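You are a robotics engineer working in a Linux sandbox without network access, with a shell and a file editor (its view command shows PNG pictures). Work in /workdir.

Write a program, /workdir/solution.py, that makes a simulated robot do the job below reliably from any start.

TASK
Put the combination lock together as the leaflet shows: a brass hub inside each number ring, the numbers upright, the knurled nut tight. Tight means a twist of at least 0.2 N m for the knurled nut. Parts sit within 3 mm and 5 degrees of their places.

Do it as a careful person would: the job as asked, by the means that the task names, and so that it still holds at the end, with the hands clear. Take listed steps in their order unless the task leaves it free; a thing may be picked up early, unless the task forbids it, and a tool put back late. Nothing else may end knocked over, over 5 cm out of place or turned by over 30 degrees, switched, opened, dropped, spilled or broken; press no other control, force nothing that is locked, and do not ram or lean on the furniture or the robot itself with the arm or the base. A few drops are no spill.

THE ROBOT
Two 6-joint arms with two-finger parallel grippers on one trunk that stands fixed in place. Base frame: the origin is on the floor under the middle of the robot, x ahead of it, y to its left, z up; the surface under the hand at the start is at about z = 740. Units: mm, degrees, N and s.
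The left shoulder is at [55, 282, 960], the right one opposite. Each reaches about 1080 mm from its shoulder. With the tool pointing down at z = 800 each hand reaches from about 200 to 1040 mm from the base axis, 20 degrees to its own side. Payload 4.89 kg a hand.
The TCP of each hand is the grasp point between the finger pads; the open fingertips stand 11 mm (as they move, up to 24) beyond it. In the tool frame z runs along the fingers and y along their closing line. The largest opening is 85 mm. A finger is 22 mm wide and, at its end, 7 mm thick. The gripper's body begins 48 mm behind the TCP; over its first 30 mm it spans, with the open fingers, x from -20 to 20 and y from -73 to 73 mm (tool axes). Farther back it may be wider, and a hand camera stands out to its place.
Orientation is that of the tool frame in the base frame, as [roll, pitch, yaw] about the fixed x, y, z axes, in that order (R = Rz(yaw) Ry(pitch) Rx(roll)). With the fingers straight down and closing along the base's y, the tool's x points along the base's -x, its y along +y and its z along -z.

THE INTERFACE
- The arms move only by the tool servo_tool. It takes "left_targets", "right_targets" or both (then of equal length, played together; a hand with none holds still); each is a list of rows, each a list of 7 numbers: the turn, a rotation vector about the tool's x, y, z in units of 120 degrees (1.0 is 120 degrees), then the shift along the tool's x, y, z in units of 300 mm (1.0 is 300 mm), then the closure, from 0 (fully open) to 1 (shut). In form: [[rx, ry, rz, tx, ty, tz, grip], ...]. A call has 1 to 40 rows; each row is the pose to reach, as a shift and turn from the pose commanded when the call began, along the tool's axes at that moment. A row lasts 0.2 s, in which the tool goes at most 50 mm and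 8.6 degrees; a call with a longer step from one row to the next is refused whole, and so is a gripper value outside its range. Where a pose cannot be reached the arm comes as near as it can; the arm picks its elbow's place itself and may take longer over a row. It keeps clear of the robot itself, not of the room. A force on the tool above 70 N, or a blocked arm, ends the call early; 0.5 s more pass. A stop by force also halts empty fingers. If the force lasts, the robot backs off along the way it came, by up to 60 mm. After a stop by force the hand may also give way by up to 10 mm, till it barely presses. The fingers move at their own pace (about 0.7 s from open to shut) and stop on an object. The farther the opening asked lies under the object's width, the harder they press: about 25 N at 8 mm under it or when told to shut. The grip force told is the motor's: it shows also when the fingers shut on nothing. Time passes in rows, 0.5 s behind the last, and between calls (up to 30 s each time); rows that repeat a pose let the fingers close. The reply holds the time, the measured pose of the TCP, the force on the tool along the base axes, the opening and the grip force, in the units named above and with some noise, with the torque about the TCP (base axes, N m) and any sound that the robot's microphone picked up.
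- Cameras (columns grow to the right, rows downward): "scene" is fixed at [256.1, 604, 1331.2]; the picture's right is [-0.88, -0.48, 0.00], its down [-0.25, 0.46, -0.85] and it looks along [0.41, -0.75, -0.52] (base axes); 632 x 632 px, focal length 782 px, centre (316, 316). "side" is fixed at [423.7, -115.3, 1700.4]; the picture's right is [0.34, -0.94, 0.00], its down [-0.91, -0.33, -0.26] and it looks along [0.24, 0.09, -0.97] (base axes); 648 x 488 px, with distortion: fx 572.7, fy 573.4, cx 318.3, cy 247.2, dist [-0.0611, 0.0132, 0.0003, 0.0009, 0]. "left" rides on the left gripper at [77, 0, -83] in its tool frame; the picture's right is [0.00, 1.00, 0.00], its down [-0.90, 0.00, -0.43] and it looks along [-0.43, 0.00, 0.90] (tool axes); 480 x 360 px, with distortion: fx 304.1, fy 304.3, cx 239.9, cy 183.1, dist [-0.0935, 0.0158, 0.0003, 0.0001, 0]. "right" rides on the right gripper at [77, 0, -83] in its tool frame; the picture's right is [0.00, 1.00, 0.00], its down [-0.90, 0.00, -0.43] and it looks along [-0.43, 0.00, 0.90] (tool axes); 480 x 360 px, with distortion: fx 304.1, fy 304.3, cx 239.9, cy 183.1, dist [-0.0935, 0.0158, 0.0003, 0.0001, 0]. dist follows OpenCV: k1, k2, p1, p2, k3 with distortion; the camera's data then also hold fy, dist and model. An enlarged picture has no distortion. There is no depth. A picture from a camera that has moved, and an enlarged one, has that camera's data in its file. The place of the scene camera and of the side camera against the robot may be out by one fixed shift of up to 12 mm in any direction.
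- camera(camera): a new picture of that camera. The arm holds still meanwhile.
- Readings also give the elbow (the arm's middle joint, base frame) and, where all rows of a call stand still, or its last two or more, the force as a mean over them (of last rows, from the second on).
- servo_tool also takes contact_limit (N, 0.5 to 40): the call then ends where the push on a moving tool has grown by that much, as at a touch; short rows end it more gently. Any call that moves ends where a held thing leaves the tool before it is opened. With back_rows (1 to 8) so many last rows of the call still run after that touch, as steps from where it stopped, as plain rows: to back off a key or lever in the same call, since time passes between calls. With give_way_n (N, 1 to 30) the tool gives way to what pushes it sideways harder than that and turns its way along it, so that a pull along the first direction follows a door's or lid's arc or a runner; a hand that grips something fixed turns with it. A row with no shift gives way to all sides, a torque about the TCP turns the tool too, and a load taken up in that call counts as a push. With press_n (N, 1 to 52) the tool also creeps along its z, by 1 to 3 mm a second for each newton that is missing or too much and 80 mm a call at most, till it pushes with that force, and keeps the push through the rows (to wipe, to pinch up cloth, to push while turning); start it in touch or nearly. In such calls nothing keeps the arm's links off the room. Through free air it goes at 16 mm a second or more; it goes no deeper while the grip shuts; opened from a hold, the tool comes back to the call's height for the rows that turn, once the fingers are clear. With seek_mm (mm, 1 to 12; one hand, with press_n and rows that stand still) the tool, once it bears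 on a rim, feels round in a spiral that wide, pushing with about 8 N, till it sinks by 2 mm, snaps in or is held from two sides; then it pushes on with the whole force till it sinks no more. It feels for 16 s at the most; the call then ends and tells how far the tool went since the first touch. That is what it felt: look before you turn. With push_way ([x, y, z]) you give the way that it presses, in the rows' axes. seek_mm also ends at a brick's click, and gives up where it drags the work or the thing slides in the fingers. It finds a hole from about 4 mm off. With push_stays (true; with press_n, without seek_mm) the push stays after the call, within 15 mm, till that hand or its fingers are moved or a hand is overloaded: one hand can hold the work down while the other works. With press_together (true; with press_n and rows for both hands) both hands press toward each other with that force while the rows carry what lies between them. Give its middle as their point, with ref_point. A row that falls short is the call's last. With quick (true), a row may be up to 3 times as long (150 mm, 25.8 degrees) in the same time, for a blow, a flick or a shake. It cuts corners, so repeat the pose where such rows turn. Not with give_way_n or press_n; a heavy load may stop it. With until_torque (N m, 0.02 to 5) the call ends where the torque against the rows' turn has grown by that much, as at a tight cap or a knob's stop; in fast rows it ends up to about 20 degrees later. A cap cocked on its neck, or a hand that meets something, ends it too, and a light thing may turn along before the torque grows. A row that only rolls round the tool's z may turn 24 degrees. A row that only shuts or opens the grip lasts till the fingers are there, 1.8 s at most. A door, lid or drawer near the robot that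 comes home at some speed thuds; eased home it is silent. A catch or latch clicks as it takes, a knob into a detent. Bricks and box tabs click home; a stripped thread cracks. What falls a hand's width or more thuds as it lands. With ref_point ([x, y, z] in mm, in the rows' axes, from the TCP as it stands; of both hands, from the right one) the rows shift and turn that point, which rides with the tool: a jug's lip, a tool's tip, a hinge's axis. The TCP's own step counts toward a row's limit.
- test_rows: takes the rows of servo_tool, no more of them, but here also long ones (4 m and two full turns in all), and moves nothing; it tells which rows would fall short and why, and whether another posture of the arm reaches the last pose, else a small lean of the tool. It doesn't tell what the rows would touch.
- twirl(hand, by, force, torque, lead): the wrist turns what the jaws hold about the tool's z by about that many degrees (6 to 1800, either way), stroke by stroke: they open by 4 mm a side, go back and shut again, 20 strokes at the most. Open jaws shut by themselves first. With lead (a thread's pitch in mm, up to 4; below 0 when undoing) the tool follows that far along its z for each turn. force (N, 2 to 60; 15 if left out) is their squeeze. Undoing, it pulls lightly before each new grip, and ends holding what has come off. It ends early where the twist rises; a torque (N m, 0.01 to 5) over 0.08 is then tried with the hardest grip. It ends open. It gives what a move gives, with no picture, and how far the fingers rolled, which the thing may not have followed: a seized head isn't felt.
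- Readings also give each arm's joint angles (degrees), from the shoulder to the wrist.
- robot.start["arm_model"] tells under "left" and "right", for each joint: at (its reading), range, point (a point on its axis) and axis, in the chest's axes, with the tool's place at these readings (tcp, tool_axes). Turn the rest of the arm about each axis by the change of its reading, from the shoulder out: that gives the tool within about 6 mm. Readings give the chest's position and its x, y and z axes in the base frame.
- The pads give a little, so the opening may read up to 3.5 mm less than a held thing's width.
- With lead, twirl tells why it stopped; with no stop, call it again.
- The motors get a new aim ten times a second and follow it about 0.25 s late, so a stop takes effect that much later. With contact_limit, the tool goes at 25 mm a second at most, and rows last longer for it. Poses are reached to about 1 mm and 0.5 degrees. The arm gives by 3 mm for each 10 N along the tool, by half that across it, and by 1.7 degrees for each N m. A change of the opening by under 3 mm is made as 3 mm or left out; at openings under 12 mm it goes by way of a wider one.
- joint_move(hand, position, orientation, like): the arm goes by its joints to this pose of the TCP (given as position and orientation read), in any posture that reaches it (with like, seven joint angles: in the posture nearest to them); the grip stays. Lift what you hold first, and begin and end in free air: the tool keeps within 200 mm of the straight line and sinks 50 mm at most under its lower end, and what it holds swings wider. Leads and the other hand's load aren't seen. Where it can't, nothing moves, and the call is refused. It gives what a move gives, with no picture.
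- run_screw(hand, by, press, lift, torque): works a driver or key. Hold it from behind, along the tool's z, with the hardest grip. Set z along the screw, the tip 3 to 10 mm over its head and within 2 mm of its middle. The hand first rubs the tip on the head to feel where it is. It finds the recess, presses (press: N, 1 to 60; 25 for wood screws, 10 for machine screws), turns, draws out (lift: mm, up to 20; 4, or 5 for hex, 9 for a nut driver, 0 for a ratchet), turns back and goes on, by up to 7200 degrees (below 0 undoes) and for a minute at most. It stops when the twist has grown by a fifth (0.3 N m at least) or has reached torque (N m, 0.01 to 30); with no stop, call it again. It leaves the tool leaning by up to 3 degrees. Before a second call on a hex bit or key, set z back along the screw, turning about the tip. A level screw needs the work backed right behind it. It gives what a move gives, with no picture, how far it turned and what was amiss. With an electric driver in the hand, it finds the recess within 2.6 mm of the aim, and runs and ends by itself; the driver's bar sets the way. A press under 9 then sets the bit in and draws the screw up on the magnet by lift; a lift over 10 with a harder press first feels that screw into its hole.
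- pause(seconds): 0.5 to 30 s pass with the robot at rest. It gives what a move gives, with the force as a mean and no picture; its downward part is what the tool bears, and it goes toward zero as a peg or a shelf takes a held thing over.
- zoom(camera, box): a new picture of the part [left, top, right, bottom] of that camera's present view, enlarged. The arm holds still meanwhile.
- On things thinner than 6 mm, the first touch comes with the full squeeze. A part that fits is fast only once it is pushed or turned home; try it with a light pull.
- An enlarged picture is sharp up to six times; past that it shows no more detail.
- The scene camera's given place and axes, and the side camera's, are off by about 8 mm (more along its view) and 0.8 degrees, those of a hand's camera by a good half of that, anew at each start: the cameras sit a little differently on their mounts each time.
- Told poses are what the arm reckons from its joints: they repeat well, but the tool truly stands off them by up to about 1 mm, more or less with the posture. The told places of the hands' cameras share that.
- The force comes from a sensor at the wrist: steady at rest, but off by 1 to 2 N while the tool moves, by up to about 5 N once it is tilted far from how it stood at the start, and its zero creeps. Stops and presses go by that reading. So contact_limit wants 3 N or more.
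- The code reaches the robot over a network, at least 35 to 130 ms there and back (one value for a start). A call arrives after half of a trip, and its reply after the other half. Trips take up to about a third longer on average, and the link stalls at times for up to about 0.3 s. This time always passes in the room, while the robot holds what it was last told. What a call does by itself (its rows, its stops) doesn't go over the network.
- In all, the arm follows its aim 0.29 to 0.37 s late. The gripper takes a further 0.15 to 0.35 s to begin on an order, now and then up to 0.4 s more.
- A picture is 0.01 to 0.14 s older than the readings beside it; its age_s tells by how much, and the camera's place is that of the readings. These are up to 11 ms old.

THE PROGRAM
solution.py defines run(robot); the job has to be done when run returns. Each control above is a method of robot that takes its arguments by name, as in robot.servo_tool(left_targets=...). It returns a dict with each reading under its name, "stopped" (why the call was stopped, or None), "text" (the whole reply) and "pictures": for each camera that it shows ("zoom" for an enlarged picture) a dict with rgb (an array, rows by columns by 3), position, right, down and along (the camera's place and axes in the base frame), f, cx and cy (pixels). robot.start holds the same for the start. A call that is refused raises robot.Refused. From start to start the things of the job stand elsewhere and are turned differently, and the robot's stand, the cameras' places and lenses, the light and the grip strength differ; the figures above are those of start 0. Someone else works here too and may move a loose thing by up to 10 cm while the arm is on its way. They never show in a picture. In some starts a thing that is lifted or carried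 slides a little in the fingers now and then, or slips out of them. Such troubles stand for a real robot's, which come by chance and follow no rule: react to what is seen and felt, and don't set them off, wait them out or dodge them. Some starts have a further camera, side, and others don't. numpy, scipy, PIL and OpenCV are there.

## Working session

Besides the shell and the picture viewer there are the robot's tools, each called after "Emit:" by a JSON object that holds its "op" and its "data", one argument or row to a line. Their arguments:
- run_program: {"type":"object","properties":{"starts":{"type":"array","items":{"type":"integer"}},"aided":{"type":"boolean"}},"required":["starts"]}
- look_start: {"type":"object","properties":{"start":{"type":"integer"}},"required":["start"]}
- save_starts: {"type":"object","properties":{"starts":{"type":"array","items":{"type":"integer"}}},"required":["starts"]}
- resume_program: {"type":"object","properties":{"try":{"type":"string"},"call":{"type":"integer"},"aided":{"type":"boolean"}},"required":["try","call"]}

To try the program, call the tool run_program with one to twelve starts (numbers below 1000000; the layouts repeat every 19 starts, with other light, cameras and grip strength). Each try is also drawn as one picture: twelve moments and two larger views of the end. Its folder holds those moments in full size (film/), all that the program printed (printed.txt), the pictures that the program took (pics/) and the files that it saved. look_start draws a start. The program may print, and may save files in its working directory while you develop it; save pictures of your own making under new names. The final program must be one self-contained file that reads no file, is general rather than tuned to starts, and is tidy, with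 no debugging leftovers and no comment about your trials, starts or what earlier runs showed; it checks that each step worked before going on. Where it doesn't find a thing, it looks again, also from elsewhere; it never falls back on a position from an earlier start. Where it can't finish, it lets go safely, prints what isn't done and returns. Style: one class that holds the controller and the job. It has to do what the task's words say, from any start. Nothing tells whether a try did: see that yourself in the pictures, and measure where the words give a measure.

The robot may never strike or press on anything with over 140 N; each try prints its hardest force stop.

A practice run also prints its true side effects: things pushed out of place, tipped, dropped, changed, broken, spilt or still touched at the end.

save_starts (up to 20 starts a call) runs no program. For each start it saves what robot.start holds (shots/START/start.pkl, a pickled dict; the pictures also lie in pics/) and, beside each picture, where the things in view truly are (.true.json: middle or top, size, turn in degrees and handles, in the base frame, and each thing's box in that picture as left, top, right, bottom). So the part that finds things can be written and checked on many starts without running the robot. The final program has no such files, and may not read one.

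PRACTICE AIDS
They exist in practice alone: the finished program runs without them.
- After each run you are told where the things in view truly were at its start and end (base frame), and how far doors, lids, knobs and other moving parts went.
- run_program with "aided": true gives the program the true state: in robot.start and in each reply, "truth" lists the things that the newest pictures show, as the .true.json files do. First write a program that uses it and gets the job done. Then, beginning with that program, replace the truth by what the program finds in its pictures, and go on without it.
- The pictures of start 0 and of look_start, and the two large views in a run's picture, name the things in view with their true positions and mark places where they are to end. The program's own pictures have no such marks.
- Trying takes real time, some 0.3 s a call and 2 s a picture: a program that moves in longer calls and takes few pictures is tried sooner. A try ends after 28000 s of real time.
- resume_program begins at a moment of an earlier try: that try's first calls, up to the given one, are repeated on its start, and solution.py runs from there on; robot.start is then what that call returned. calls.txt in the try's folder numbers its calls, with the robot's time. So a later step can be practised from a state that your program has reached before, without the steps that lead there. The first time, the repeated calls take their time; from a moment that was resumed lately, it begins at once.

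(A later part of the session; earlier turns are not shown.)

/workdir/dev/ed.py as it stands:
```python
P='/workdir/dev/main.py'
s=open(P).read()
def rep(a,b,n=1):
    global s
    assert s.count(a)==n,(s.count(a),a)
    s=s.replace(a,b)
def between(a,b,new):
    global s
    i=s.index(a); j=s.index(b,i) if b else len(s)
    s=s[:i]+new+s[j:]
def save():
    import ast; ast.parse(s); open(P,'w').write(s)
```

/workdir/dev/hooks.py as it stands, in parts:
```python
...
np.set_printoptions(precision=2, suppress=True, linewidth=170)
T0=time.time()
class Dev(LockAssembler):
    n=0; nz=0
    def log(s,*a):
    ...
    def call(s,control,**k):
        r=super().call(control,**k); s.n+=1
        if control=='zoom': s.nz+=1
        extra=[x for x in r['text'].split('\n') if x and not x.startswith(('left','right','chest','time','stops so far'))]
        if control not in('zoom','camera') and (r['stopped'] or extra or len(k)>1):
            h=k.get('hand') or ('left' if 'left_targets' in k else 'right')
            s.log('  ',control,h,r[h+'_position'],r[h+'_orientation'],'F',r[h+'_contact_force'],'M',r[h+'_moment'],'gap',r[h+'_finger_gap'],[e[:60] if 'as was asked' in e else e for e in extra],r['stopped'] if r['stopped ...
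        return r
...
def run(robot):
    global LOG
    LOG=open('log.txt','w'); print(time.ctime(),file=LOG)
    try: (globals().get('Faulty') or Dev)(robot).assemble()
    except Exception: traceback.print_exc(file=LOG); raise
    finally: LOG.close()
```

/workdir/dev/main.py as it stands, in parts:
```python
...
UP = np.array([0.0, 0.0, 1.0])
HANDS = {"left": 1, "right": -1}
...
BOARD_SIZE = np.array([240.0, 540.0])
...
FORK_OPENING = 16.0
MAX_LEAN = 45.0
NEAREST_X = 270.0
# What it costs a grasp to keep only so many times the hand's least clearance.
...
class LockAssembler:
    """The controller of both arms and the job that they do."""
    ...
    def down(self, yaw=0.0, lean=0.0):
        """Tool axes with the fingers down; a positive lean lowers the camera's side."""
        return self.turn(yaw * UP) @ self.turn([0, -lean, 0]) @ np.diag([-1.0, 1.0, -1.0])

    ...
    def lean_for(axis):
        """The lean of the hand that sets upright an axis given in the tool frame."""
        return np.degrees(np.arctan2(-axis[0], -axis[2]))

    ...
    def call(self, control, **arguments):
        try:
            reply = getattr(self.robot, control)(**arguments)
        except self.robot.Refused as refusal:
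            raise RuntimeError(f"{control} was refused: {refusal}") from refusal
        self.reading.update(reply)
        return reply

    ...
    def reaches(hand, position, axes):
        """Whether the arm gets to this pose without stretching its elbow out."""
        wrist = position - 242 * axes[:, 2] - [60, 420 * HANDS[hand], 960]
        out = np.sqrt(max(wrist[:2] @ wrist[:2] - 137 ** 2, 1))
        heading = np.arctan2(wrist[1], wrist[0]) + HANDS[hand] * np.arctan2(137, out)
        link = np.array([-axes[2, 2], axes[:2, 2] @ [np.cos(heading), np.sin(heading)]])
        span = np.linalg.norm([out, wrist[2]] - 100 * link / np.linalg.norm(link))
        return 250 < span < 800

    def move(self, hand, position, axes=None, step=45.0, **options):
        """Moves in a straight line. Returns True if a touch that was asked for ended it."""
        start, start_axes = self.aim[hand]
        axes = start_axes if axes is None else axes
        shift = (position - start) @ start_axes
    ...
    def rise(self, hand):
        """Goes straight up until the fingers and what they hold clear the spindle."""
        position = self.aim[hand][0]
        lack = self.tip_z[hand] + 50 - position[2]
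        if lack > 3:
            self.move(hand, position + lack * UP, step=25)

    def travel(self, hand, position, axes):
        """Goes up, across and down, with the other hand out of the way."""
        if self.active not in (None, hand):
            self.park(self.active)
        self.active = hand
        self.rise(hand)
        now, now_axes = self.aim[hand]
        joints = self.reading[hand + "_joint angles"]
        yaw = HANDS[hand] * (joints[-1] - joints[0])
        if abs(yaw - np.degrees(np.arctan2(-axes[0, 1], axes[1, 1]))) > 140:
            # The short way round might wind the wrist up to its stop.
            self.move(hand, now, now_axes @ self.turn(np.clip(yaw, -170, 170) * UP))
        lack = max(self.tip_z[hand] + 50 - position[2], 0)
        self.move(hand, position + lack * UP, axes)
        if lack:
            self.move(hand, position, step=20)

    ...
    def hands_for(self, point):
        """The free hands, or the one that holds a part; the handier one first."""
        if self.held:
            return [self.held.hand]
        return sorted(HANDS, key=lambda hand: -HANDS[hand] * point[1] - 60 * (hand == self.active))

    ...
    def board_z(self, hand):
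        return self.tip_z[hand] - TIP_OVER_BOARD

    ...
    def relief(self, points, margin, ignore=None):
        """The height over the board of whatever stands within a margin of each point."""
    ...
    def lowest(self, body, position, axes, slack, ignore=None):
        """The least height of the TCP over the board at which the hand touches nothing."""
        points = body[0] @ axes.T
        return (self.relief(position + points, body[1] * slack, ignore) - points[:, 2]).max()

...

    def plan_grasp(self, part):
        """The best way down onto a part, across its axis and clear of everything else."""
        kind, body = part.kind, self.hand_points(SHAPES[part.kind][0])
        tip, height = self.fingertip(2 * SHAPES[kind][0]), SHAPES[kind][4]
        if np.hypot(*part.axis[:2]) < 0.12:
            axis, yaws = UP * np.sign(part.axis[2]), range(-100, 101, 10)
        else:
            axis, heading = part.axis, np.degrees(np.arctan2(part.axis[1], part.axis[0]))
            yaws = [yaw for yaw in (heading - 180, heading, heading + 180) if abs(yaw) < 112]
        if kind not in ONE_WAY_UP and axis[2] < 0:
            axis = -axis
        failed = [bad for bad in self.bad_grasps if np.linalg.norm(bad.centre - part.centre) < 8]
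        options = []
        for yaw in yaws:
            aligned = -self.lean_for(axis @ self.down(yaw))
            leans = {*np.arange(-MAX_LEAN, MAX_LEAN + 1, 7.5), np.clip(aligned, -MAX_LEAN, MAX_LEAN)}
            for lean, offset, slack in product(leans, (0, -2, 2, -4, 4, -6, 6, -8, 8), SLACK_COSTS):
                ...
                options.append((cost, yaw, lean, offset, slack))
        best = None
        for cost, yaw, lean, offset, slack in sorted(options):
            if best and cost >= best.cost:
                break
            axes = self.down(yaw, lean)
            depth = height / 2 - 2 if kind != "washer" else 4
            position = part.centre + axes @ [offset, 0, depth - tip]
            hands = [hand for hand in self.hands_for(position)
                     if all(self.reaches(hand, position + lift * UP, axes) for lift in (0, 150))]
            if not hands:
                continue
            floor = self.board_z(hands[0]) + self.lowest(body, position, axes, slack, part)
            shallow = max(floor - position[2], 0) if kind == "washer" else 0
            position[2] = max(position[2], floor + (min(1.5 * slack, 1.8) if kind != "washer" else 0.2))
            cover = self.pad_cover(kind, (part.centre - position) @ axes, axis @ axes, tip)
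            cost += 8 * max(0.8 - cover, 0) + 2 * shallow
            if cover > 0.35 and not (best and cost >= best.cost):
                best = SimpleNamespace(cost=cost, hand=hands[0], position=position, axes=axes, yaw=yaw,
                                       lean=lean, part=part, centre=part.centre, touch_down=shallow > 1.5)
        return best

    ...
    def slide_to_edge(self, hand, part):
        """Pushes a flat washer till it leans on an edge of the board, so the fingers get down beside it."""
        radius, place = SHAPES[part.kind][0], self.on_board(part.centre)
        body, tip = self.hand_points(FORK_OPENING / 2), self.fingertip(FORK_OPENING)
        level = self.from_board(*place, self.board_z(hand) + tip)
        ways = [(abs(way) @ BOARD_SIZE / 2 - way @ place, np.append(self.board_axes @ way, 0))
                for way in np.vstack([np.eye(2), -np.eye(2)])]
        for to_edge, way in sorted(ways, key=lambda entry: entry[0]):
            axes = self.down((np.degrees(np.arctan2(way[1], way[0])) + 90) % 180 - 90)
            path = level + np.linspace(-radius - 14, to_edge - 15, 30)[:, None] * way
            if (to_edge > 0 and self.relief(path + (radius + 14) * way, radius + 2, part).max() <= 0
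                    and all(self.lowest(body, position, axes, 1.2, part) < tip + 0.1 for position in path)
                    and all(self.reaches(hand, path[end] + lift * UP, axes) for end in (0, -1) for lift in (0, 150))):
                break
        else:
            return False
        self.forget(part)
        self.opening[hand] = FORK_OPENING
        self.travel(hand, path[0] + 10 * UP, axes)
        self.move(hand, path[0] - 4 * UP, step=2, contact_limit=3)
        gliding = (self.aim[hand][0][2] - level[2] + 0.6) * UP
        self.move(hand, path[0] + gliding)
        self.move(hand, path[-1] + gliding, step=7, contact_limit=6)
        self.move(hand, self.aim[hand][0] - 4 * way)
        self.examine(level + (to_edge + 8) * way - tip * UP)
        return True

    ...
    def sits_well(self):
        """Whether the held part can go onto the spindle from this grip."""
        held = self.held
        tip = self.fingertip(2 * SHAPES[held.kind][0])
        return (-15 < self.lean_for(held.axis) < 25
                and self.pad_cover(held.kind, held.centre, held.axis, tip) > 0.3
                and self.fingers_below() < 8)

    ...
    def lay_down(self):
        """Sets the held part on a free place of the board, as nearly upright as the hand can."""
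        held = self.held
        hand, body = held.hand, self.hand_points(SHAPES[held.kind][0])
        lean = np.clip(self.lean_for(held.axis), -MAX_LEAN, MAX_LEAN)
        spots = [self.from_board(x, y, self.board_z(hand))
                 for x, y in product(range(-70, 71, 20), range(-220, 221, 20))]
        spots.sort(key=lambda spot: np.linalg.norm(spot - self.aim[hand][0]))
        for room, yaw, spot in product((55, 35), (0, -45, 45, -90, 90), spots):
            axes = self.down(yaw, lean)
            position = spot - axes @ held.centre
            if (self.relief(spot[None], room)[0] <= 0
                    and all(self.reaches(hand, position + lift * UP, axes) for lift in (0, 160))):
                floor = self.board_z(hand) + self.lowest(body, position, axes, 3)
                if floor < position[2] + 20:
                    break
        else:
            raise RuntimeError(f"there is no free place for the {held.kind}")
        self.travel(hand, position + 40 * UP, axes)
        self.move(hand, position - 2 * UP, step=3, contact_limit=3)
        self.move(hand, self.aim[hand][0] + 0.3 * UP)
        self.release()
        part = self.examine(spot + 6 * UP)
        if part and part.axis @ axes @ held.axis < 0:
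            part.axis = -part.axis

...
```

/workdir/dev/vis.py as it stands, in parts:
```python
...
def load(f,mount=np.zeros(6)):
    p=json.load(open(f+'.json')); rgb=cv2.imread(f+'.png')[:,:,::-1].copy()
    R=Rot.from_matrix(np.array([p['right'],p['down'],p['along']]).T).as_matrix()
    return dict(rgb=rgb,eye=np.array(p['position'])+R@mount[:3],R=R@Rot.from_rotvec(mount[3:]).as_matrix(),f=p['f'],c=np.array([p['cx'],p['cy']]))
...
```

```bash
cd /workdir/runs; for s in 1 4 7 13; do echo == $s; cut -c1-330 018_start$s/trials.txt; done
```

```text
== 1
[] 18s True True [ 0.34  0.   18.52] 0 3.6 32.8
laid at 68 -116 ['washer lay too flat to b'] 51s True True [ 6.74  0.   19.3 ] 14 3.5 32.8
laid at -17 195 ['washer lay too flat to b'] 59s True True [ 7.06  0.   18.19] 15 4.5 32.8
laid at -108 143 ['washer lay too flat to b'] 67s True False [-4.95  0.   19.94] -16 3.5 32.8
laid at -23 175 ['washer lay too flat to b'] 90s True True [ 7.4   0.   18.01] 14 4.6 32.8
laid at -0 184 ['washer is no longer wher', 'washer lay too flat to b'] 96s True True [ 4.7   0.   18.89] 8 4.0 32.8
laid at 89 -179 ['washer lay too flat to b', 'washer lay too flat to b'] 85s True True [ 6.71  0.   19.13] 14 3.7 32.8
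laid at 65 -149 ['washer lay too flat to b'] 64s True True [ 6.13  0.   19.14] 14 3.8 32.8
laid at 3 158 ['washer lay too flat to b', 'washer lay too flat to b'] 114s True True [ 7.53  0.   18.77] 14 3.8 32.8
laid at 86 -84 ['ped in row 7 (right hand', 'fingers missed the washe', 'ped in row 3 (right hand', 'ped in row 3 (right hand'] 404s True True [ 1.64  0.   20.75] 2 1.6 32.4
LAY EXC stopped in row 2 (right hand): the held thing left the tool; the commanded pose is now the measured one
== 4
[] 20s True True [ 0.5   0.   18.17] 1 4.0 32.6
laid at 3 168 ['washer lay too flat to b', 'washer lay too flat to b'] 99s True True [-5.8   0.   19.02] -12 3.9 32.6
laid at -79 -168 ['washer lay too flat to b', 'right arm fell short of ', 'right arm fell short of ', 'right arm fell short of ', 'right arm fell short of ', 'right arm fell short of ', 'right arm fell short of ', 'right arm fell short of ', 'right arm fell short of '] 65s True True [-6.25  0.   17.86] -13 5.0 32.3
laid at -70 -86 ['washer lay too flat to b'] 55s True True [-7.17  0.   20.38] -15 2.4 32.6
laid at -66 127 ['washer lay too flat to b'] 57s True False [-6.59  0.   20.83] -15 2.1 32.6
laid at -97 -178 GAVE UP ['washer lay too flat to b', 'right arm fell short of ', 'right arm fell short of ', 'right arm fell short of ', 'right arm fell short of ', 'right arm fell short of ', 'right arm fell short of ', 'right arm fell short of ', 'right arm fell short of ', 'right arm fell short of ', 'right arm fell short of
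GAVE UP ['right arm fell short of ', 'right arm fell short of ', 'right arm fell short of ', 'right arm fell short of ', 'right arm fell short of ', 'right arm fell short of ', 'right arm fell short of ', 'right arm fell short of ', 'right arm fell short of ', 'right arm fell short of ', 'right arm fell short of ', 'right arm fe
GAVE UP ['right arm fell short of ', 'right arm fell short of ', 'right arm fell short of ', 'right arm fell short of ', 'right arm fell short of ', 'right arm fell short of ', 'right arm fell short of ', 'right arm fell short of ', 'right arm fell short of ', 'right arm fell short of ', 'right arm fell short of ', 'right arm fe
GAVE UP ['right arm fell short of ', 'right arm fell short of ', 'right arm fell short of ', 'right arm fell short of ', 'right arm fell short of ', 'right arm fell short of ', 'right arm fell short of ', 'right arm fell short of ', 'right arm fell short of ', 'right arm fell short of ', 'right arm fell short of ', 'right arm fe
GAVE UP ['right arm fell short of ', 'right arm fell short of ', 'right arm fell short of ', 'right arm fell short of ', 'right arm fell short of ', 'right arm fell short of ', 'right arm fell short of ', 'right arm fell short of ', 'right arm fell short of ', 'right arm fell short of ', 'right arm fell short of ', 'right arm fe
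GAVE UP ['right arm fell short of ', 'right arm fell short of ', 'right arm fell short of ', 'right arm fell short of ', 'right arm fell short of ', 'right arm fell short of ', 'right arm fell short of ', 'right arm fell short of ', 'right arm fell short of ', 'right arm fell short of ', 'right arm fell short of ', 'right arm fe
GAVE UP ['right arm fell short of ', 'right arm fell short of ', 'right arm fell short of ', 'right arm fell short of ', 'right arm fell short of ', 'right arm fell short of ', 'right arm fell short of ', 'right arm fell short of ', 'right arm fell short of ', 'right arm fell short of ', 'right arm fell short of ', 'right arm fe
GAVE UP ['right arm fell short of ', 'right arm fell short of ', 'right arm fell short of ', 'right arm fell short of ', 'right arm fell short of ', 'right arm fell short of ', 'right arm fell short of ', 'right arm fell short of ', 'right arm fell short of ', 'right arm fell short of ', 'right arm fell short of ', 'right arm fe
GAVE UP ['right arm fell short of ', 'right arm fell short of ', 'right arm fell short of ', 'right arm fell short of ', 'right arm fell short of ', 'right arm fell short of ', 'right arm fell short of ', 'right arm fell short of ', 'right arm fell short of ', 'right arm fell short of ', 'right arm fell short of ', 'right arm fe
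GAVE UP ['right arm fell short of ', 'right arm fell short of ', 'right arm fell short of ', 'right arm fell short of ', 'right arm fell short of ', 'right arm fell short of ', 'right arm fell short of ', 'right arm fell short of ', 'right arm fell short of ', 'right arm fell short of ', 'right arm fell short of ', 'right arm fe
GAVE UP ['right arm fell short of ', 'right arm fell short of ', 'right arm fell short of ', 'right arm fell short of ', 'right arm fell short of ', 'right arm fell short of ', 'right arm fell short of ', 'right arm fell short of ', 'right arm fell short of ', 'right arm fell short of ', 'right arm fell short of ', 'right arm fe
GAVE UP ['right arm fell short of ', 'right arm fell short of ', 'right arm fell short of ', 'right arm fell short of ', 'right arm fell short of ', 'right arm fell short of ', 'right arm fell short of ', 'right arm fell short of ', 'right arm fell short of ', 'right arm fell short of ', 'right arm fell short of ', 'right arm fe
GAVE UP ['right arm fell short of ', 'right arm fell short of ', 'right arm fell short of ', 'right arm fell short of ', 'right arm fell short of ', 'right arm fell short of ', 'right arm fell short of ', 'right arm fell short of ', 'right arm fell short of ', 'right arm fell short of ', 'right arm fell short of ', 'right arm fe
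GAVE UP ['right arm fell short of ', 'right arm fell short of ', 'right arm fell short of ', 'right arm fell short of ', 'right arm fell short of ', 'right arm fell short of ', 'right arm fell short of ', 'right arm fell short of ', 'right arm fell short of ', 'right arm fell short of ', 'right arm fell short of ', 'right arm fe
GAVE UP ['right arm fell short of ', 'right arm fell short of ', 'right arm fell short of ', 'right arm fell short of ', 'right arm fell short of ', 'right arm fell short of ', 'right arm fell short of ', 'right arm fell short of ', 'right arm fell short of ', 'right arm fell short of ', 'right arm fell short of ', 'right arm fe
GAVE UP ['right arm fell short of ', 'right arm fell short of ', 'right arm fell short of ', 'right arm fell short of ', 'right arm fell short of ', 'right arm fell short of ', 'right arm fell short of ', 'right arm fell short of ', 'right arm fell short of ', 'right arm fell short of ', 'right arm fell short of ', 'right arm fe
GAVE UP ['right arm fell short of ', 'right arm fell short of ', 'right arm fell short of ', 'right arm fell short of ', 'right arm fell short of ', 'right arm fell short of ', 'right arm fell short of ', 'right arm fell short of ', 'right arm fell short of ', 'right arm fell short of ', 'right arm fell short of ', 'right arm fe
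GAVE UP ['right arm fell short of ', 'right arm fell short of ', 'right arm fell short of ', 'right arm fell short of ', 'right arm fell short of ', 'right arm fell short of ', 'right arm fell short of ', 'right arm fell short of ', 'right arm fell short of ', 'right arm fell short of ', 'right arm fell short of ', 'right arm fe
GAVE UP ['right arm fell short of ', 'right arm fell short of ', 'right arm fell short of ', 'right arm fell short of ', 'right arm fell short of ', 'right arm fell short of ', 'right arm fell short of ', 'right arm fell short of ', 'right arm fell short of ', 'right arm fell short of ', 'right arm fell short of ', 'right arm fe
GAVE UP ['right arm fell short of ', 'right arm fell short of ', 'right arm fell short of ', 'right arm fell short of ', 'right arm fell short of ', 'right arm fell short of ', 'right arm fell short of ', 'right arm fell short of ', 'right arm fell short of ', 'right arm fell short of ', 'right arm fell short of ', 'right arm fe
GAVE UP ['right arm fell short of ', 'right arm fell short of ', 'right arm fell short of ', 'right arm fell short of ', 'right arm fell short of ', 'right arm fell short of ', 'right arm fell short of ', 'right arm fell short of ', 'right arm fell short of ', 'right arm fell short of ', 'right arm fell short of ', 'right arm fe
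GAVE UP ['right arm fell short of ', 'right arm fell short of ', 'right arm fell short of ', 'right arm fell short of ', 'right arm fell short of ', 'right arm fell short of ', 'right arm fell short of ', 'right arm fell short of ', 'right arm fell short of ', 'right arm fell short of ', 'right arm fell short of ', 'right arm fe
GAVE UP ['right arm fell short of ', 'right arm fell short of ', 'right arm fell short of ', 'right arm fell short of ', 'right arm fell short of ', 'right arm fell short of ', 'right arm fell short of ', 'right arm fell short of ', 'right arm fell short of ', 'right arm fell short of ', 'right arm fell short of ', 'right arm fe
GAVE UP ['right arm fell short of ', 'right arm fell short of ', 'right arm fell short of ', 'right arm fell short of ', 'right arm fell short of ', 'right arm fell short of ', 'right arm fell short of ', 'right arm fell short of ', 'right arm fell short of ', 'right arm fell short of ', 'right arm fell short of ', 'right arm fe
GAVE UP ['right arm fell short of ', 'right arm fell short of ', 'right arm fell short of ', 'right arm fell short of ', 'right arm fell short of ', 'right arm fell short of ', 'right arm fell short of ', 'right arm fell short of ', 'right arm fell short of ', 'right arm fell short of ', 'right arm fell short of ', 'right arm fe
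GAVE UP ['right arm fell short of ', 'right arm fell short of ', 'right arm fell short of ', 'right arm fell short of ', 'right arm fell short of ', 'right arm fell short of ', 'right arm fell short of ', 'right arm fell short of ', 'right arm fell short of ', 'right arm fell short of ', 'right arm fell short of ', 'right arm fe
GAVE UP ['right arm fell short of ', 'right arm fell short of ', 'right arm fell short of ', 'right arm fell short of ', 'right arm fell short of ', 'right arm fell short of ', 'right arm fell short of ', 'right arm fell short of ', 'right arm fell short of ', 'right arm fell short of ', 'right arm fell short of ', 'right arm fe
GAVE UP ['right arm fell short of ', 'right arm fell short of ', 'right arm fell short of ', 'right arm fell short of ', 'right arm fell short of ', 'right arm fell short of ', 'right arm fell short of ', 'right arm fell short of ', 'right arm fell short of ', 'right arm fell short of ', 'right arm fell short of ', 'right arm fe
GAVE UP ['right arm fell short of ', 'right arm fell short of ', 'right arm fell short of ', 'right arm fell short of ', 'right arm fell short of ', 'right arm fell short of ', 'right arm fell short of ', 'right arm fell short of ', 'right arm fell short of ', 'right arm fell short of ', 'right arm fell short of ', 'right arm fe
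GAVE UP ['right arm fell short of ', 'right arm fell short of ', 'right arm fell short of ', 'right arm fell short of ', 'right arm fell short of ', 'right arm fell short of ', 'right arm fell short of ', 'right arm fell short of ', 'right arm fell short of ', 'right arm fell short of ', 'right arm fell short of ', 'right arm fe
GAVE UP ['right arm fell short of ', 'right arm fell short of ', 'right arm fell short of ', 'right arm fell short of ', 'right arm fell short of ', 'right arm fell short of ', 'right arm fell short of ', 'right arm fell short of ', 'right arm fell short of ', 'right arm fell short of ', 'right arm fell short of ', 'right arm fe
GAVE UP ['right arm fell short of ', 'right arm fell short of ', 'right arm fell short of ', 'right arm fell short of ', 'right arm fell short of ', 'right arm fell short of ', 'right arm fell short of ', 'right arm fell short of ', 'right arm fell short of ', 'right arm fell short of ', 'right arm fell short of ', 'right arm fe
GAVE UP ['right arm fell short of ', 'right arm fell short of ', 'right arm fell short of ', 'right arm fell short of ', 'right arm fell short of ', 'right arm fell short of ', 'right arm fell short of ', 'right arm fell short of ', 'right arm fell short of ', 'right arm fell short of ', 'right arm fell short of ', 'right arm fe
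GAVE UP ['right arm fell short of ', 'right arm fell short of ', 'right arm fell short of ', 'right arm fell short of ', 'right arm fell short of ', 'right arm fell short of ', 'right arm fell short of ', 'right arm fell short of ', 'right arm fell short of ', 'right arm fell short of ', 'right arm fell short of ', 'right arm fe
GAVE UP ['right arm fell short of ', 'right arm fell short of ', 'right arm fell short of ', 'right arm fell short of ', 'right arm fell short of ', 'right arm fell short of ', 'right arm fell short of ', 'right arm fell short of ', 'right arm fell short of ', 'right arm fell short of ', 'right arm fell short of ', 'right arm fe
GAVE UP ['right arm fell short of ', 'right arm fell short of ', 'right arm fell short of ', 'right arm fell short of ', 'right arm fell short of ', 'right arm fell short of ', 'right arm fell short of ', 'right arm fell short of ', 'right arm fell short of ', 'right arm fell short of ', 'right arm fell short of ', 'right arm fe
GAVE UP ['right arm fell short of ', 'right arm fell short of ', 'right arm fell short of ', 'right arm fell short of ', 'right arm fell short of ', 'right arm fell short of ', 'right arm fell short of ', 'right arm fell short of ', 'right arm fell short of ', 'right arm fell short of ', 'right arm fell short of ', 'right arm fe
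GAVE UP ['right arm fell short of ', 'right arm fell short of ', 'right arm fell short of ', 'right arm fell short of ', 'right arm fell short of ', 'right arm fell short of ', 'right arm fell short of ', 'right arm fell short of ', 'right arm fell short of ', 'right arm fell short of ', 'right arm fell short of ', 'right arm fe
GAVE UP ['right arm fell short of ', 'right arm fell short of ', 'right arm fell short of ', 'right arm fell short of ', 'right arm fell short of ', 'right arm fell short of ', 'right arm fell short of ', 'right arm fell short of ', 'right arm fell short of ', 'right arm fell short of ', 'right arm fell short of ', 'right arm fe
GAVE UP ['right arm fell short of ', 'right arm fell short of ', 'right arm fell short of ', 'right arm fell short of ', 'right arm fell short of ', 'right arm fell short of ', 'right arm fell short of ', 'right arm fell short of ', 'right arm fell short of ', 'right arm fell short of ', 'right arm fell short of ', 'right arm fe
GAVE UP ['right arm fell short of ', 'right arm fell short of ', 'right arm fell short of ', 'right arm fell short of ', 'right arm fell short of ', 'right arm fell short of ', 'right arm fell short of ', 'right arm fell short of ', 'right arm fell short of ', 'right arm fell short of ', 'right arm fell short of ', 'right arm fe
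GAVE UP ['right arm fell short of ', 'right arm fell short of ', 'right arm fell short of ', 'right arm fell short of ', 'right arm fell short of ', 'right arm fell short of ', 'right arm fell short of ', 'right arm fell short of ', 'right arm fell short of ', 'right arm fell short of ', 'right arm fell short of ', 'right arm fe
GAVE UP ['right arm fell short of ', 'right arm fell short of ', 'right arm fell short of ', 'right arm fell short of ', 'right arm fell short of ', 'right arm fell short of ', 'right arm fell short of ', 'right arm fell short of ', 'right arm fell short of ', 'right arm fell short of ', 'right arm fell short of ', 'right arm fe
GAVE UP ['right arm fell short of ', 'right arm fell short of ', 'right arm fell short of ', 'right arm fell short of ', 'right arm fell short of ', 'right arm fell short of ', 'right arm fell short of ', 'right arm fell short of ', 'right arm fell short of ', 'right arm fell short of ', 'right arm fell short of ', 'right arm fe
GAVE UP ['right arm fell short of ', 'right arm fell short of ', 'right arm fell short of ', 'right arm fell short of ', 'right arm fell short of ', 'right arm fell short of ', 'right arm fell short of ', 'right arm fell short of ', 'right arm fell short of ', 'right arm fell short of ', 'right arm fell short of ', 'right arm fe
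GAVE UP ['right arm fell short of ', 'right arm fell short of ', 'right arm fell short of ', 'right arm fell short of ', 'right arm fell short of ', 'right arm fell short of ', 'right arm fell short of ', 'right arm fell short of ', 'right arm fell short of ', 'right arm fell short of ', 'right arm fell short of ', 'right arm fe
GAVE UP ['right arm fell short of ', 'right arm fell short of ', 'right arm fell short of ', 'right arm fell short of ', 'right arm fell short of ', 'right arm fell short of ', 'right arm fell short of ', 'right arm fell short of ', 'right arm fell short of ', 'right arm fell short of ', 'right arm fell short of ', 'right arm fe
GAVE UP ['right arm fell short of ', 'right arm fell short of ', 'right arm fell short of ', 'right arm fell short of ', 'right arm fell short of ', 'right arm fell short of ', 'right arm fell short of ', 'right arm fell short of ', 'right arm fell short of ', 'right arm fell short of ', 'right arm fell short of ', 'right arm fe
['right arm fell short of ', 'right arm fell short of ', 'right arm fell short of ', 'right arm fell short of ', 'right arm fell short of ', 'right arm fell short of ', 'right arm fell short of ', 'right arm fell short of ', 'right arm fell short of ', 'right arm fell short of '] 12s True True [-5.79  0.   18.77] -14 4.2 32.6
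laid at -103 -107 ['washer lay too flat to b'] 60s True True [-7.57  0.   18.36] -13 4.2 32.6
laid at -84 -56 ['washer lay too flat to b'] 56s True True [-6.5   0.   20.16] -15 2.8 32.6
laid at 65 63 
== 7
[] 27s True True [ 0.81  0.   18.3 ] 0 3.9 32.9
laid at -84 -136 ['washer lay too flat to b'] 56s True True [-6.25  0.   19.21] -14 3.7 32.9
laid at -62 -93 ['washer lay too flat to b'] 48s True True [-6.03  0.   19.56] -14 3.4 32.9
laid at -87 -190 ['washer lay too flat to b', 'washer lay too flat to b'] 156s True True [-5.    0.   19.69] -15 3.6 32.9
laid at -24 -126 ['washer lay too flat to b'] 61s True True [-3.49  0.   18.84] -13 4.6 32.9
laid at -102 -126 ['washer lay too flat to b'] 59s True True [-5.74  0.   19.46] -13 3.6 32.9
laid at 33 -165 ['washer is no longer wher', 'washer lay too flat to b'] 154s True True [-5.06  0.   19.44] -14 3.7 32.9
laid at -66 -122 ['washer lay too flat to b'] 59s True True [-6.04  0.   19.6 ] -14 3.4 32.9
laid at -9 -105 ['ped in row 2 (right hand', 'fingers missed the washe', 'fingers missed the washe', 'fingers missed the washe'] 510s True True [ 0.71  0.   21.8 ] 1 0.5 30.4
laid at -78 -38 
== 13
[] 25s True True [ 1.02  0.   17.72] 1 4.5 32.8
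laid at -74 -137 ['washer lay too flat to b'] 59s True False [-8.25  0.   19.23] -16 3.2 32.8
laid at 108 -108 ['washer lay too flat to b'] 62s True True [ 4.25  0.   18.94] 13 4.4 32.8
laid at 79 115 GAVE UP ['ped in row 3 (left hand)', 'asher was found that can', 'asher was found that can', 'asher was found that can', 'asher was found that can', 'asher was found that can', 'asher was found that can', 'asher was found that can', 'asher was found that can', 'asher was found that can', 'asher was found that can'
```

```bash
cd /workdir/runs; grep -m1 -B8 -A18 "MOVE FAILED" 018_start4/log.txt | cut -c1-210; grep -E "^\[[0-9|s]*\] plan" 018_start1/log.txt | tail -14 | cut -c1-170; grep -A12 -m1 "laid\|stopped in row 3 (left hand): the held" 018_start13/log.txt | cut -c1-200
```

```text
[151|325s|357]    servo_tool right [652.1, -37.4, 772.5] [-180.0, 0.0, -180.0] F [0.3, -0.8, 0.6] M [0.09, 0.01, -0.01] gap 16.0 ['stopped in row 8 (right hand): the force on the tool changed'] 
[153|329s|363]    servo_tool right [593.8, -38.8, 773.1] [179.9, 0.0, -180.0] F [0.9, -0.3, -0.2] M [0.03, 0.12, -0.02] gap 16.0 [] None
[157|334s|370] ID examine washer z54 [569.74 -37.98 745.3 ] d [-1.61 -0.03 -2.48] tilt [-11.81   0.19] score 0.71 1 0s right
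[157|334s|370] EXC the washer lay too flat to be gripped and was slid to the board's edge
[157|334s|370] plan washer [569.74 -37.98 745.3 ] right cost 2.4 yaw -1 lean 7 in hand [-6.    0.   19.08] 0.1s
[160|340s|376] locate relook washer z55 [570.11 -38.06 745.52] d [ 0.37 -0.08  0.22] tilt [-19.84   0.14] score 0.64 8 0.3s 
[160|340s|376] plan washer [570.11 -38.06 745.52] right cost 3.2 yaw -0 lean 7 in hand [-6.    0.   19.08] 0.2s
[162|344s|380]    servo_tool right [561.6, -38.3, 763.4] [-180.0, 7.6, 179.7] F [0.7, -0.4, 0.0] M [0.05, 0.1, 0.0] gap 42.2 [] None
[165|350s|390] MOVE FAILED right [561.61 -38.11 916.28] -> [727.13 130.11 916.28] got [722.8 126.7 915.7] [179.9, -11.7, 180.0] [28.9, 72.4, 0.0, 5.5, 67.7, 84.3, 28.4]
[165|350s|390] EXC the right arm fell short of its aim
[166|350s|391] MOVE FAILED right [722.8 126.7 915.7] -> [727.13 130.11 916.28] got [723.6 126.5 915.4] [179.9, -11.6, 179.9] [28.9, 73.4, 0.0, 3.5, 66.7, 84.3, 28.4]
[166|350s|391] EXC the right arm fell short of its aim
[167|351s|392] MOVE FAILED right [723.6 126.5 915.4] -> [727.13 130.11 916.28] got [723.8 126.6 915.6] [179.9, -11.6, 179.9] [28.9, 73.4, 0.0, 3.5, 66.8, 84.3, 28.4]
[167|351s|392] EXC the right arm fell short of its aim
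[168|352s|394] MOVE FAILED right [723.8 126.6 915.6] -> [727.13 130.11 916.28] got [723.9 126.4 915.7] [179.5, -11.9, 180.0] [28.7, 73.2, 0.0, 3.9, 66.9, 83.9, 28.2]
[168|352s|394] EXC the right arm fell short of its aim
[169|353s|395] MOVE FAILED right [723.9 126.4 915.7] -> [727.13 130.11 916.28] got [723.2 127.3 915.6] [179.5, -11.9, 180.0] [28.8, 73.2, 0.0, 3.9, 66.9, 83.8, 28.3]
[169|353s|395] EXC the right arm fell short of its aim
[170|354s|396] MOVE FAILED right [723.2 127.3 915.6] -> [727.13 130.11 916.28] got [723.2 127.3 915.6] [179.5, -11.9, 180.0] [28.8, 73.2, 0.0, 3.9, 66.9, 83.8, 28.3]
[170|354s|396] EXC the right arm fell short of its aim
[172|357s|399] MOVE FAILED right [726.44 129.56 916.06] -> [727.13 130.11 904.99] got [724.2 127.6 903.4] [179.5, -11.9, 180.0] [28.8, 71.9, 0.0, 8.5, 70.1, 83.8, 28.3]
[172|357s|399] EXC the right arm fell short of its aim
[174|360s|403] MOVE FAILED right [724.18 127.6  916.38] -> [727.13 130.11 916.28] got [724.1 127.5 916.7] [179.4, -11.8, 180.0] [28.8, 74.4, 0.0, 1.2, 65.6, 83.8, 28.3]
[174|360s|403] EXC the right arm fell short of its aim
[177|362s|408] locate measure_held washer z56 [727.67 129.67 886.06] d [0.38 0.84 0.94] tilt [-1.62 -2.59] score 0.57 5 0.4s 
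[177|362s|408] HELD washer True [-6.07  0.   18.85] -> [-6.25  0.   17.86] lean -12.2 -> -13.1 roll -2.2 below 5.0 gap 32.3
[181|371s|420]    servo_tool right [626.4, 44.3, 774.1] [-178.1, -12.7, 179.4] F [-0.3, -0.4, 1.2] M [0.01, 0.01, 0.0] gap 32.3 [] None
[388|840s|922] plan washer [602.15 221.31 750.68] left cost 5.6 yaw -0 lean -0 in hand [ 0.    0.   22.07] 7.1s
[391|852s|937] plan washer [602.63 221.62 750.41] left cost 6.6 yaw -0 lean -0 in hand [ 0.    0.   22.34] 9.3s
[401|882s|951] plan washer [602.   259.26 747.26] left cost 4.9 yaw 89 lean -7 in hand [ 8.   -0.   19.08] 0.5s
[404|889s|955] plan washer [602.11 259.69 747.83] left cost 4.2 yaw 90 lean -7 in hand [ 6.    0.   19.08] 0.4s
[420|919s|979] plan washer [ 687.81 -104.07  749.9 ] right cost 5.6 yaw -0 lean -0 in hand [ 0.    0.   22.09] 7.2s
[423|930s|992] plan washer [ 687.78 -103.65  750.1 ] right cost 5.2 yaw -0 lean -0 in hand [ 0.    0.   21.89] 6.5s
[455|1019s|1102] plan washer [ 688.23 -109.07  749.78] right cost 6.2 yaw -30 lean -0 in hand [ 0.    0.   22.21] 8.8s
[458|1033s|1120] plan washer [ 687.52 -108.68  749.72] right cost 6.4 yaw -30 lean -0 in hand [ 0.    0.   22.26] 9.5s
[484|1106s|1214] plan washer [ 688.23 -109.65  749.84] right cost 6.3 yaw -60 lean -0 in hand [ 0.    0.   22.14] 8.8s
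[487|1121s|1233] plan washer [ 686.93 -108.52  750.1 ] right cost 5.8 yaw -60 lean -0 in hand [ 0.    0.   21.89] 7.5s
[510|1186s|1320] plan washer [ 686.46 -110.92  749.84] right cost 7.3 yaw -90 lean -0 in hand [ 2.    0.   22.14] 10.6s
[513|1203s|1344] plan washer [ 685.1  -109.23  749.98] right cost 7.7 yaw -90 lean -0 in hand [ 4.    0.   22.01] 12.1s
[539|1281s|1429] plan washer [ 614.01 -116.06  749.81] right cost 5.8 yaw -0 lean -0 in hand [ 0.    0.   22.18] 8.1s
[542|1295s|1455] plan washer [ 614.44 -115.13  749.13] right cost 9.8 yaw -0 lean -0 in hand [ 0.    0.   22.85] 16.0s
[173|396s|482]    servo_tool left [634.7, 39.9, 918.5] [179.9, 0.6, 179.8] F [0.1, 0.1, -0.4] M [-0.02, 0.04, -0.02] gap 26.8 ['heard: thud', 'stopped in row 3 (left hand): the held thing left the too
[173|396s|482] MOVE FAILED left [680.85 145.43 918.47] -> [630.33  29.51 918.36] got [634.7  39.9 918.5] [179.9, 0.6, 179.8] [22.4, 30.9, 0.0, 83.9, 115.4, 90.3, 22.2]
[173|396s|482] EXC stopped in row 3 (left hand): the held thing left the tool; the commanded pose is now the measured one
[173|396s|482] RELEASE washer over seat [34.4  10.45 92.37] F [0.1, 0.1, -0.4]
[177|400s|496] ID none identify z61 [661.45 119.23 750.9 ]
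[180|409s|510] ID identify hub z63 [505.94 105.7  759.93] d [-11.4   -2.92   9.03] tilt [  0.16 -83.38] score 0.45 1 0s left
[181|409s|523] ID none identify z64 [540.9  108.03 750.9 ]
[182|409s|535] ID none identify z65 [525.85 -24.09 750.9 ]
[184|434s|550] ID examine hub z66 [506.21 105.84 762.  ] d [0.26 0.14 2.08] tilt [-0.54 87.13] score 0.42 1 0s left
[188|447s|566] ID none identify z68 [ 597.33 -321.13  750.9 ]
[189|447s|578] ID none identify z69 [523.95 -26.49 750.9 ]
[194|465s|598] ID none identify z72 [659.72 124.52 750.9 ]
[197|474s|613] ID identify collar z74 [511.22 102.73 766.89] d [-4.59 -1.23 15.99] tilt [ 0.03 79.85] score 0.52 1 0s right
```

```bash
cd /workdir; cat > /tmp/sp.py <<'EOF'
import sys,glob,json; sys.path.insert(0,'dev')
import numpy as np, main as M
L=M.LockAssembler.__new__(M.LockAssembler)
def span(hand,position,axes):
    wrist = position - 242 * axes[:, 2] - [60, 420 * M.HANDS[hand], 960]
    out = np.sqrt(max(wrist[:2] @ wrist[:2] - 137 ** 2, 1))
    heading = np.arctan2(wrist[1], wrist[0]) + M.HANDS[hand] * np.arctan2(137, out)
    link = np.array([-axes[2, 2], axes[:2, 2] @ [np.cos(heading), np.sin(heading)]])
    return np.linalg.norm([out, wrist[2]] - 100 * link / np.linalg.norm(link))
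seen=set()
for s in range(19):
    for f in sorted(glob.glob(f'shots/{s}/pics/*scene.true.json')+glob.glob(f'shots/{s}/*scene*.true.json')):
        d=json.load(open(f)); d=d if isinstance(d,list) else d.get('things',d)
        for t in d:
            if 'board' in str(t.get('name')): seen.add(tuple(np.round(t.get('middle',t.get('top'))[:2])))
for p in sorted(seen):
    print(p,{h:[int(span(h,np.array([p[0]+30,p[1],918.]),L.down(0,l))) for l in (20,0,-7,-14,-20)] for h in M.HANDS})
print(span('right',np.array([723.,126.5,915.5]),L.down(0,-11.7)))
EOF
python /tmp/sp.py
```

```text
Traceback (most recent call last):
  File "/tmp/sp.py", line 15, in <module>
    if 'board' in str(t.get('name')): seen.add(tuple(np.round(t.get('middle',t.get('top'))[:2])))
                                                              ~~~~~~~~~~~~~~~~~~~~~~~~~~~~^^^^
TypeError: 'NoneType' object is not subscriptable
```

```bash
cd /workdir; python - <<'EOF'
import json,glob
f=glob.glob('shots/0/**/*scene*.true.json',recursive=True)[0]; d=json.load(open(f)); print(str(d)[:400])
EOF
sed -i "s/t.get('middle',t.get('top'))/next(v for k,v in t.items() if k.startswith(('middle','top')))/" /tmp/sp.py; python /tmp/sp.py
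```

```text
{'time_s': 0.0, 'things': [{'name': 'brass hub', 'centre': [805.0, -19.0, 745.0], 'size': [21.0, 21.0, 11.0], 'yaw': -74.0, 'tilt': 0, 'foot_top_z': [740.0, 751.0], 'box': [147, 352, 165, 368]}, {'name': 'number ring', 'centre': [645.0, 185.0, 754.0], 'size': [36.0, 36.0, 11.0], 'yaw': -41.0, 'tilt': 0, 'foot_top_z': [749.0, 760.0], 'box': [138, 486, 176, 520]}, {'name': 'brass hub', 'centre': [70Traceback (most recent call last):
  File "/tmp/sp.py", line 15, in <module>
    if 'board' in str(t.get('name')): seen.add(tuple(np.round(next(v for k,v in t.items() if k.startswith(('middle','top')))[:2])))
                                                              ~~~~^^^^^^^^^^^^^^^^^^^^^^^^^^^^^^^^^^^^^^^^^^^^^^^^^^^^^^^^^^
StopIteration
```

```bash
cd /workdir; sed -i "s/next(v for k,v in t.items() if k.startswith(('middle','top')))/t['centre']/; s/seen.add(tuple(np.round(t\['centre'\]\[:2\])))/seen.add(tuple(int(v) for v in t['centre'][:2]))/" /tmp/sp.py; python /tmp/sp.py
```

```text
(600, -20) {'left': [568, 639, 665, 691, 714], 'right': [542, 616, 643, 670, 693]}
(600, 30) {'left': [536, 610, 637, 665, 688], 'right': [574, 644, 670, 697, 719]}
(600, 80) {'left': [507, 584, 613, 641, 665], 'right': [609, 676, 700, 726, 747]}
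(600, 130) {'left': [480, 561, 590, 620, 645], 'right': [645, 708, 732, 756, 777]}
(650, -20) {'left': [605, 677, 704, 731, 754], 'right': [581, 656, 683, 711, 735]}
(650, 30) {'left': [575, 651, 678, 706, 730], 'right': [611, 683, 710, 737, 760]}
(650, 130) {'left': [523, 604, 634, 664, 689], 'right': [679, 744, 769, 794, 815]}
(700, 30) {'left': [616, 692, 720, 749, 773], 'right': [650, 723, 750, 778, 801]}
(700, 130) {'left': [566, 648, 678, 708, 734], 'right': [714, 781, 807, 832, 854]}
(750, 30) {'left': [657, 735, 763, 792, 817], 'right': [690, 764, 792, 820, 843]}
816.2735623729714
```

```bash
cd /workdir/dev; cat > /tmp/e2.py <<'EOF'
import sys; sys.path.insert(0,'/workdir/dev')
from ed import *
rep('''    def plan_grasp(self, part):
''','''    def serves(self, hand, lean):
        """Whether a hand can work at the spindle with this lean."""
        return -20 < lean < 25 and self.reaches(hand, self.tip + [30, 0, 50], self.down(0, lean))

    def plan_grasp(self, part):
''')
rep('''            hands = [hand for hand in self.hands_for(position)
                     if all(self.reaches(hand, position + lift * UP, axes) for lift in (0, 150))]
            if not hands:
                continue
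            floor = self.board_z(hands[0]) + self.lowest(body, position, axes, slack, part)
''','''            hands = [hand for hand in self.hands_for(position) if self.gets_down_to(hand, position, axes)]
            if not hands:
                continue
            serving = [hand for hand in hands if self.serves(hand, self.lean_for(axis @ axes))]
            hand = (serving or hands)[0]
            floor = self.board_z(hand) + self.lowest(body, position, axes, slack, part)
''')
rep("cost += 8 * max(0.8 - cover, 0) + 2 * shallow","cost += 8 * max(0.8 - cover, 0) + 2 * shallow + 3 * (not serving)")
rep("hand=hands[0], position=position","hand=hand, position=position")
rep('''        return 250 < span < 800
''','''        return 250 < span < 800

    def gets_down_to(self, hand, position, axes):
        """Whether the arm reaches a pose on the bench and the way down to it."""
        return all(self.reaches(hand, position + lift * UP, axes) for lift in (0, 155))
''')
rep('''        return (-15 < self.lean_for(held.axis) < 25
''','''        return (self.serves(held.hand, self.lean_for(held.axis))
''')
rep('''        spots.sort(key=lambda spot: np.linalg.norm(spot - self.aim[hand][0]))
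''','''        spots = [spot for spot in spots
                 if any(self.serves(arm, 0) and self.gets_down_to(arm, spot, self.down()) for arm in HANDS)]
        spots.sort(key=lambda spot: np.linalg.norm(spot - self.aim[hand][0]))
''')
rep('''            if (self.relief(spot[None], room)[0] <= 0
                    and all(self.reaches(hand, position + lift * UP, axes) for lift in (0, 160))):
''','''            if self.relief(spot[None], room)[0] <= 0 and self.gets_down_to(hand, position, axes):
''')
between('''        ways = [(abs(way) @ BOARD_SIZE''','''            path = level + np''','''        ways = sorted((abs(way) @ BOARD_SIZE / 2 - way @ place, *self.board_axes @ way)
                      for way in np.vstack([np.eye(2), -np.eye(2)]))
        for (to_edge, x, y), half_turn in product(ways, (0, -180, 180)):
            way, yaw = np.array([x, y, 0]), np.degrees(np.arctan2(y, x)) + half_turn
            axes = self.down(yaw)
''')
rep('''            if (to_edge > 0 and self.relief(path + (radius + 14) * way, radius + 2, part).max() <= 0
                    and all(self.lowest(body, position, axes, 1.2, part) < tip + 0.1 for position in path)
                    and all(self.reaches(hand, path[end] + lift * UP, axes) for end in (0, -1) for lift in (0, 150))):
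''','''            if (ways[0][0] > 0 and abs(yaw) < MAX_YAW
                    and self.relief(path + (radius + 14) * way, radius - 2, part).max() <= 0
                    and all(self.lowest(body, position, axes, 1.2, part) < tip + 0.1
                            and self.gets_down_to(hand, position, axes) for position in path)):
''')
rep("if abs(yaw) < 112]","if abs(yaw) < MAX_YAW]")
rep("MAX_LEAN = 45.0\n","MAX_LEAN, MAX_YAW = 45.0, 112.0\n")
rep('''        self.rise(hand)
        self.bad_grasps.pop()
''','''        if plan.touch_down:  # So shallow a grip is tried out where a slip does no harm.
            self.move(hand, position + 2.5 * UP, step=0.1)
        self.rise(hand)
        self.bad_grasps.pop()
''')
save()
EOF
python /tmp/e2.py; python - <<'EOF'
p='/workdir/dev/hooks.py'; s=open(p).read()
if 'TimeUp' not in s:
    s=s.replace("T0=time.time()\n","T0=time.time()\nclass TimeUp(BaseException): pass\n")
    s=s.replace("        r=super().call(control,**k); s.n+=1\n","        if time.time()-T0>2700: raise TimeUp\n        r=super().call(control,**k); s.n+=1\n")
    s=s.replace("    except Exception: traceback","    except TimeUp: print('TIME UP')\n    except Exception: traceback")
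    open(p,'w').write(s)
EOF
cat > /tmp/F.py <<'EOF'
FAULTS={1:{8:'beside'},3:{10:'beside'},4:{8:'lift'},7:{8:'travel',9:'beside'},12:{6:'beside'},13:{8:'travel'},9:{10:'nutflip'},8:{3:'flip',8:'beside'}}
EOF
cd ..; cat dev/main.py dev/hooks.py /tmp/F.py dev/faults.py > solution.py; python -c "import ast;ast.parse(open('solution.py').read())"; sed -n '/def slide_to_edge/,/def grips/p' dev/main.py
```

```text
    def slide_to_edge(self, hand, part):
        """Pushes a flat washer till it leans on an edge of the board, so the fingers get down beside it."""
        radius, place = SHAPES[part.kind][0], self.on_board(part.centre)
        body, tip = self.hand_points(FORK_OPENING / 2), self.fingertip(FORK_OPENING)
        level = self.from_board(*place, self.board_z(hand) + tip)
        ways = sorted((abs(way) @ BOARD_SIZE / 2 - way @ place, *self.board_axes @ way)
                      for way in np.vstack([np.eye(2), -np.eye(2)]))
        for (to_edge, x, y), half_turn in product(ways, (0, -180, 180)):
            way, yaw = np.array([x, y, 0]), np.degrees(np.arctan2(y, x)) + half_turn
            axes = self.down(yaw)
            path = level + np.linspace(-radius - 14, to_edge - 15, 30)[:, None] * way
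            if (ways[0][0] > 0 and abs(yaw) < MAX_YAW
                    and self.relief(path + (radius + 14) * way, radius - 2, part).max() <= 0
                    and all(self.lowest(body, position, axes, 1.2, part) < tip + 0.1
                            and self.gets_down_to(hand, position, axes) for position in path)):
                break
        else:
            return False
        self.forget(part)
        self.opening[hand] = FORK_OPENING
        self.travel(hand, path[0] + 10 * UP, axes)
        self.move(hand, path[0] - 4 * UP, step=2, contact_limit=3)
        gliding = (self.aim[hand][0][2] - level[2] + 0.6) * UP
        self.move(hand, path[0] + gliding)
        self.move(hand, path[-1] + gliding, step=7, contact_limit=6)
        self.move(hand, self.aim[hand][0] - 4 * way)
        self.examine(level + (to_edge + 8) * way - tip * UP)
        return True

    def grips(self, hand, kind):
```

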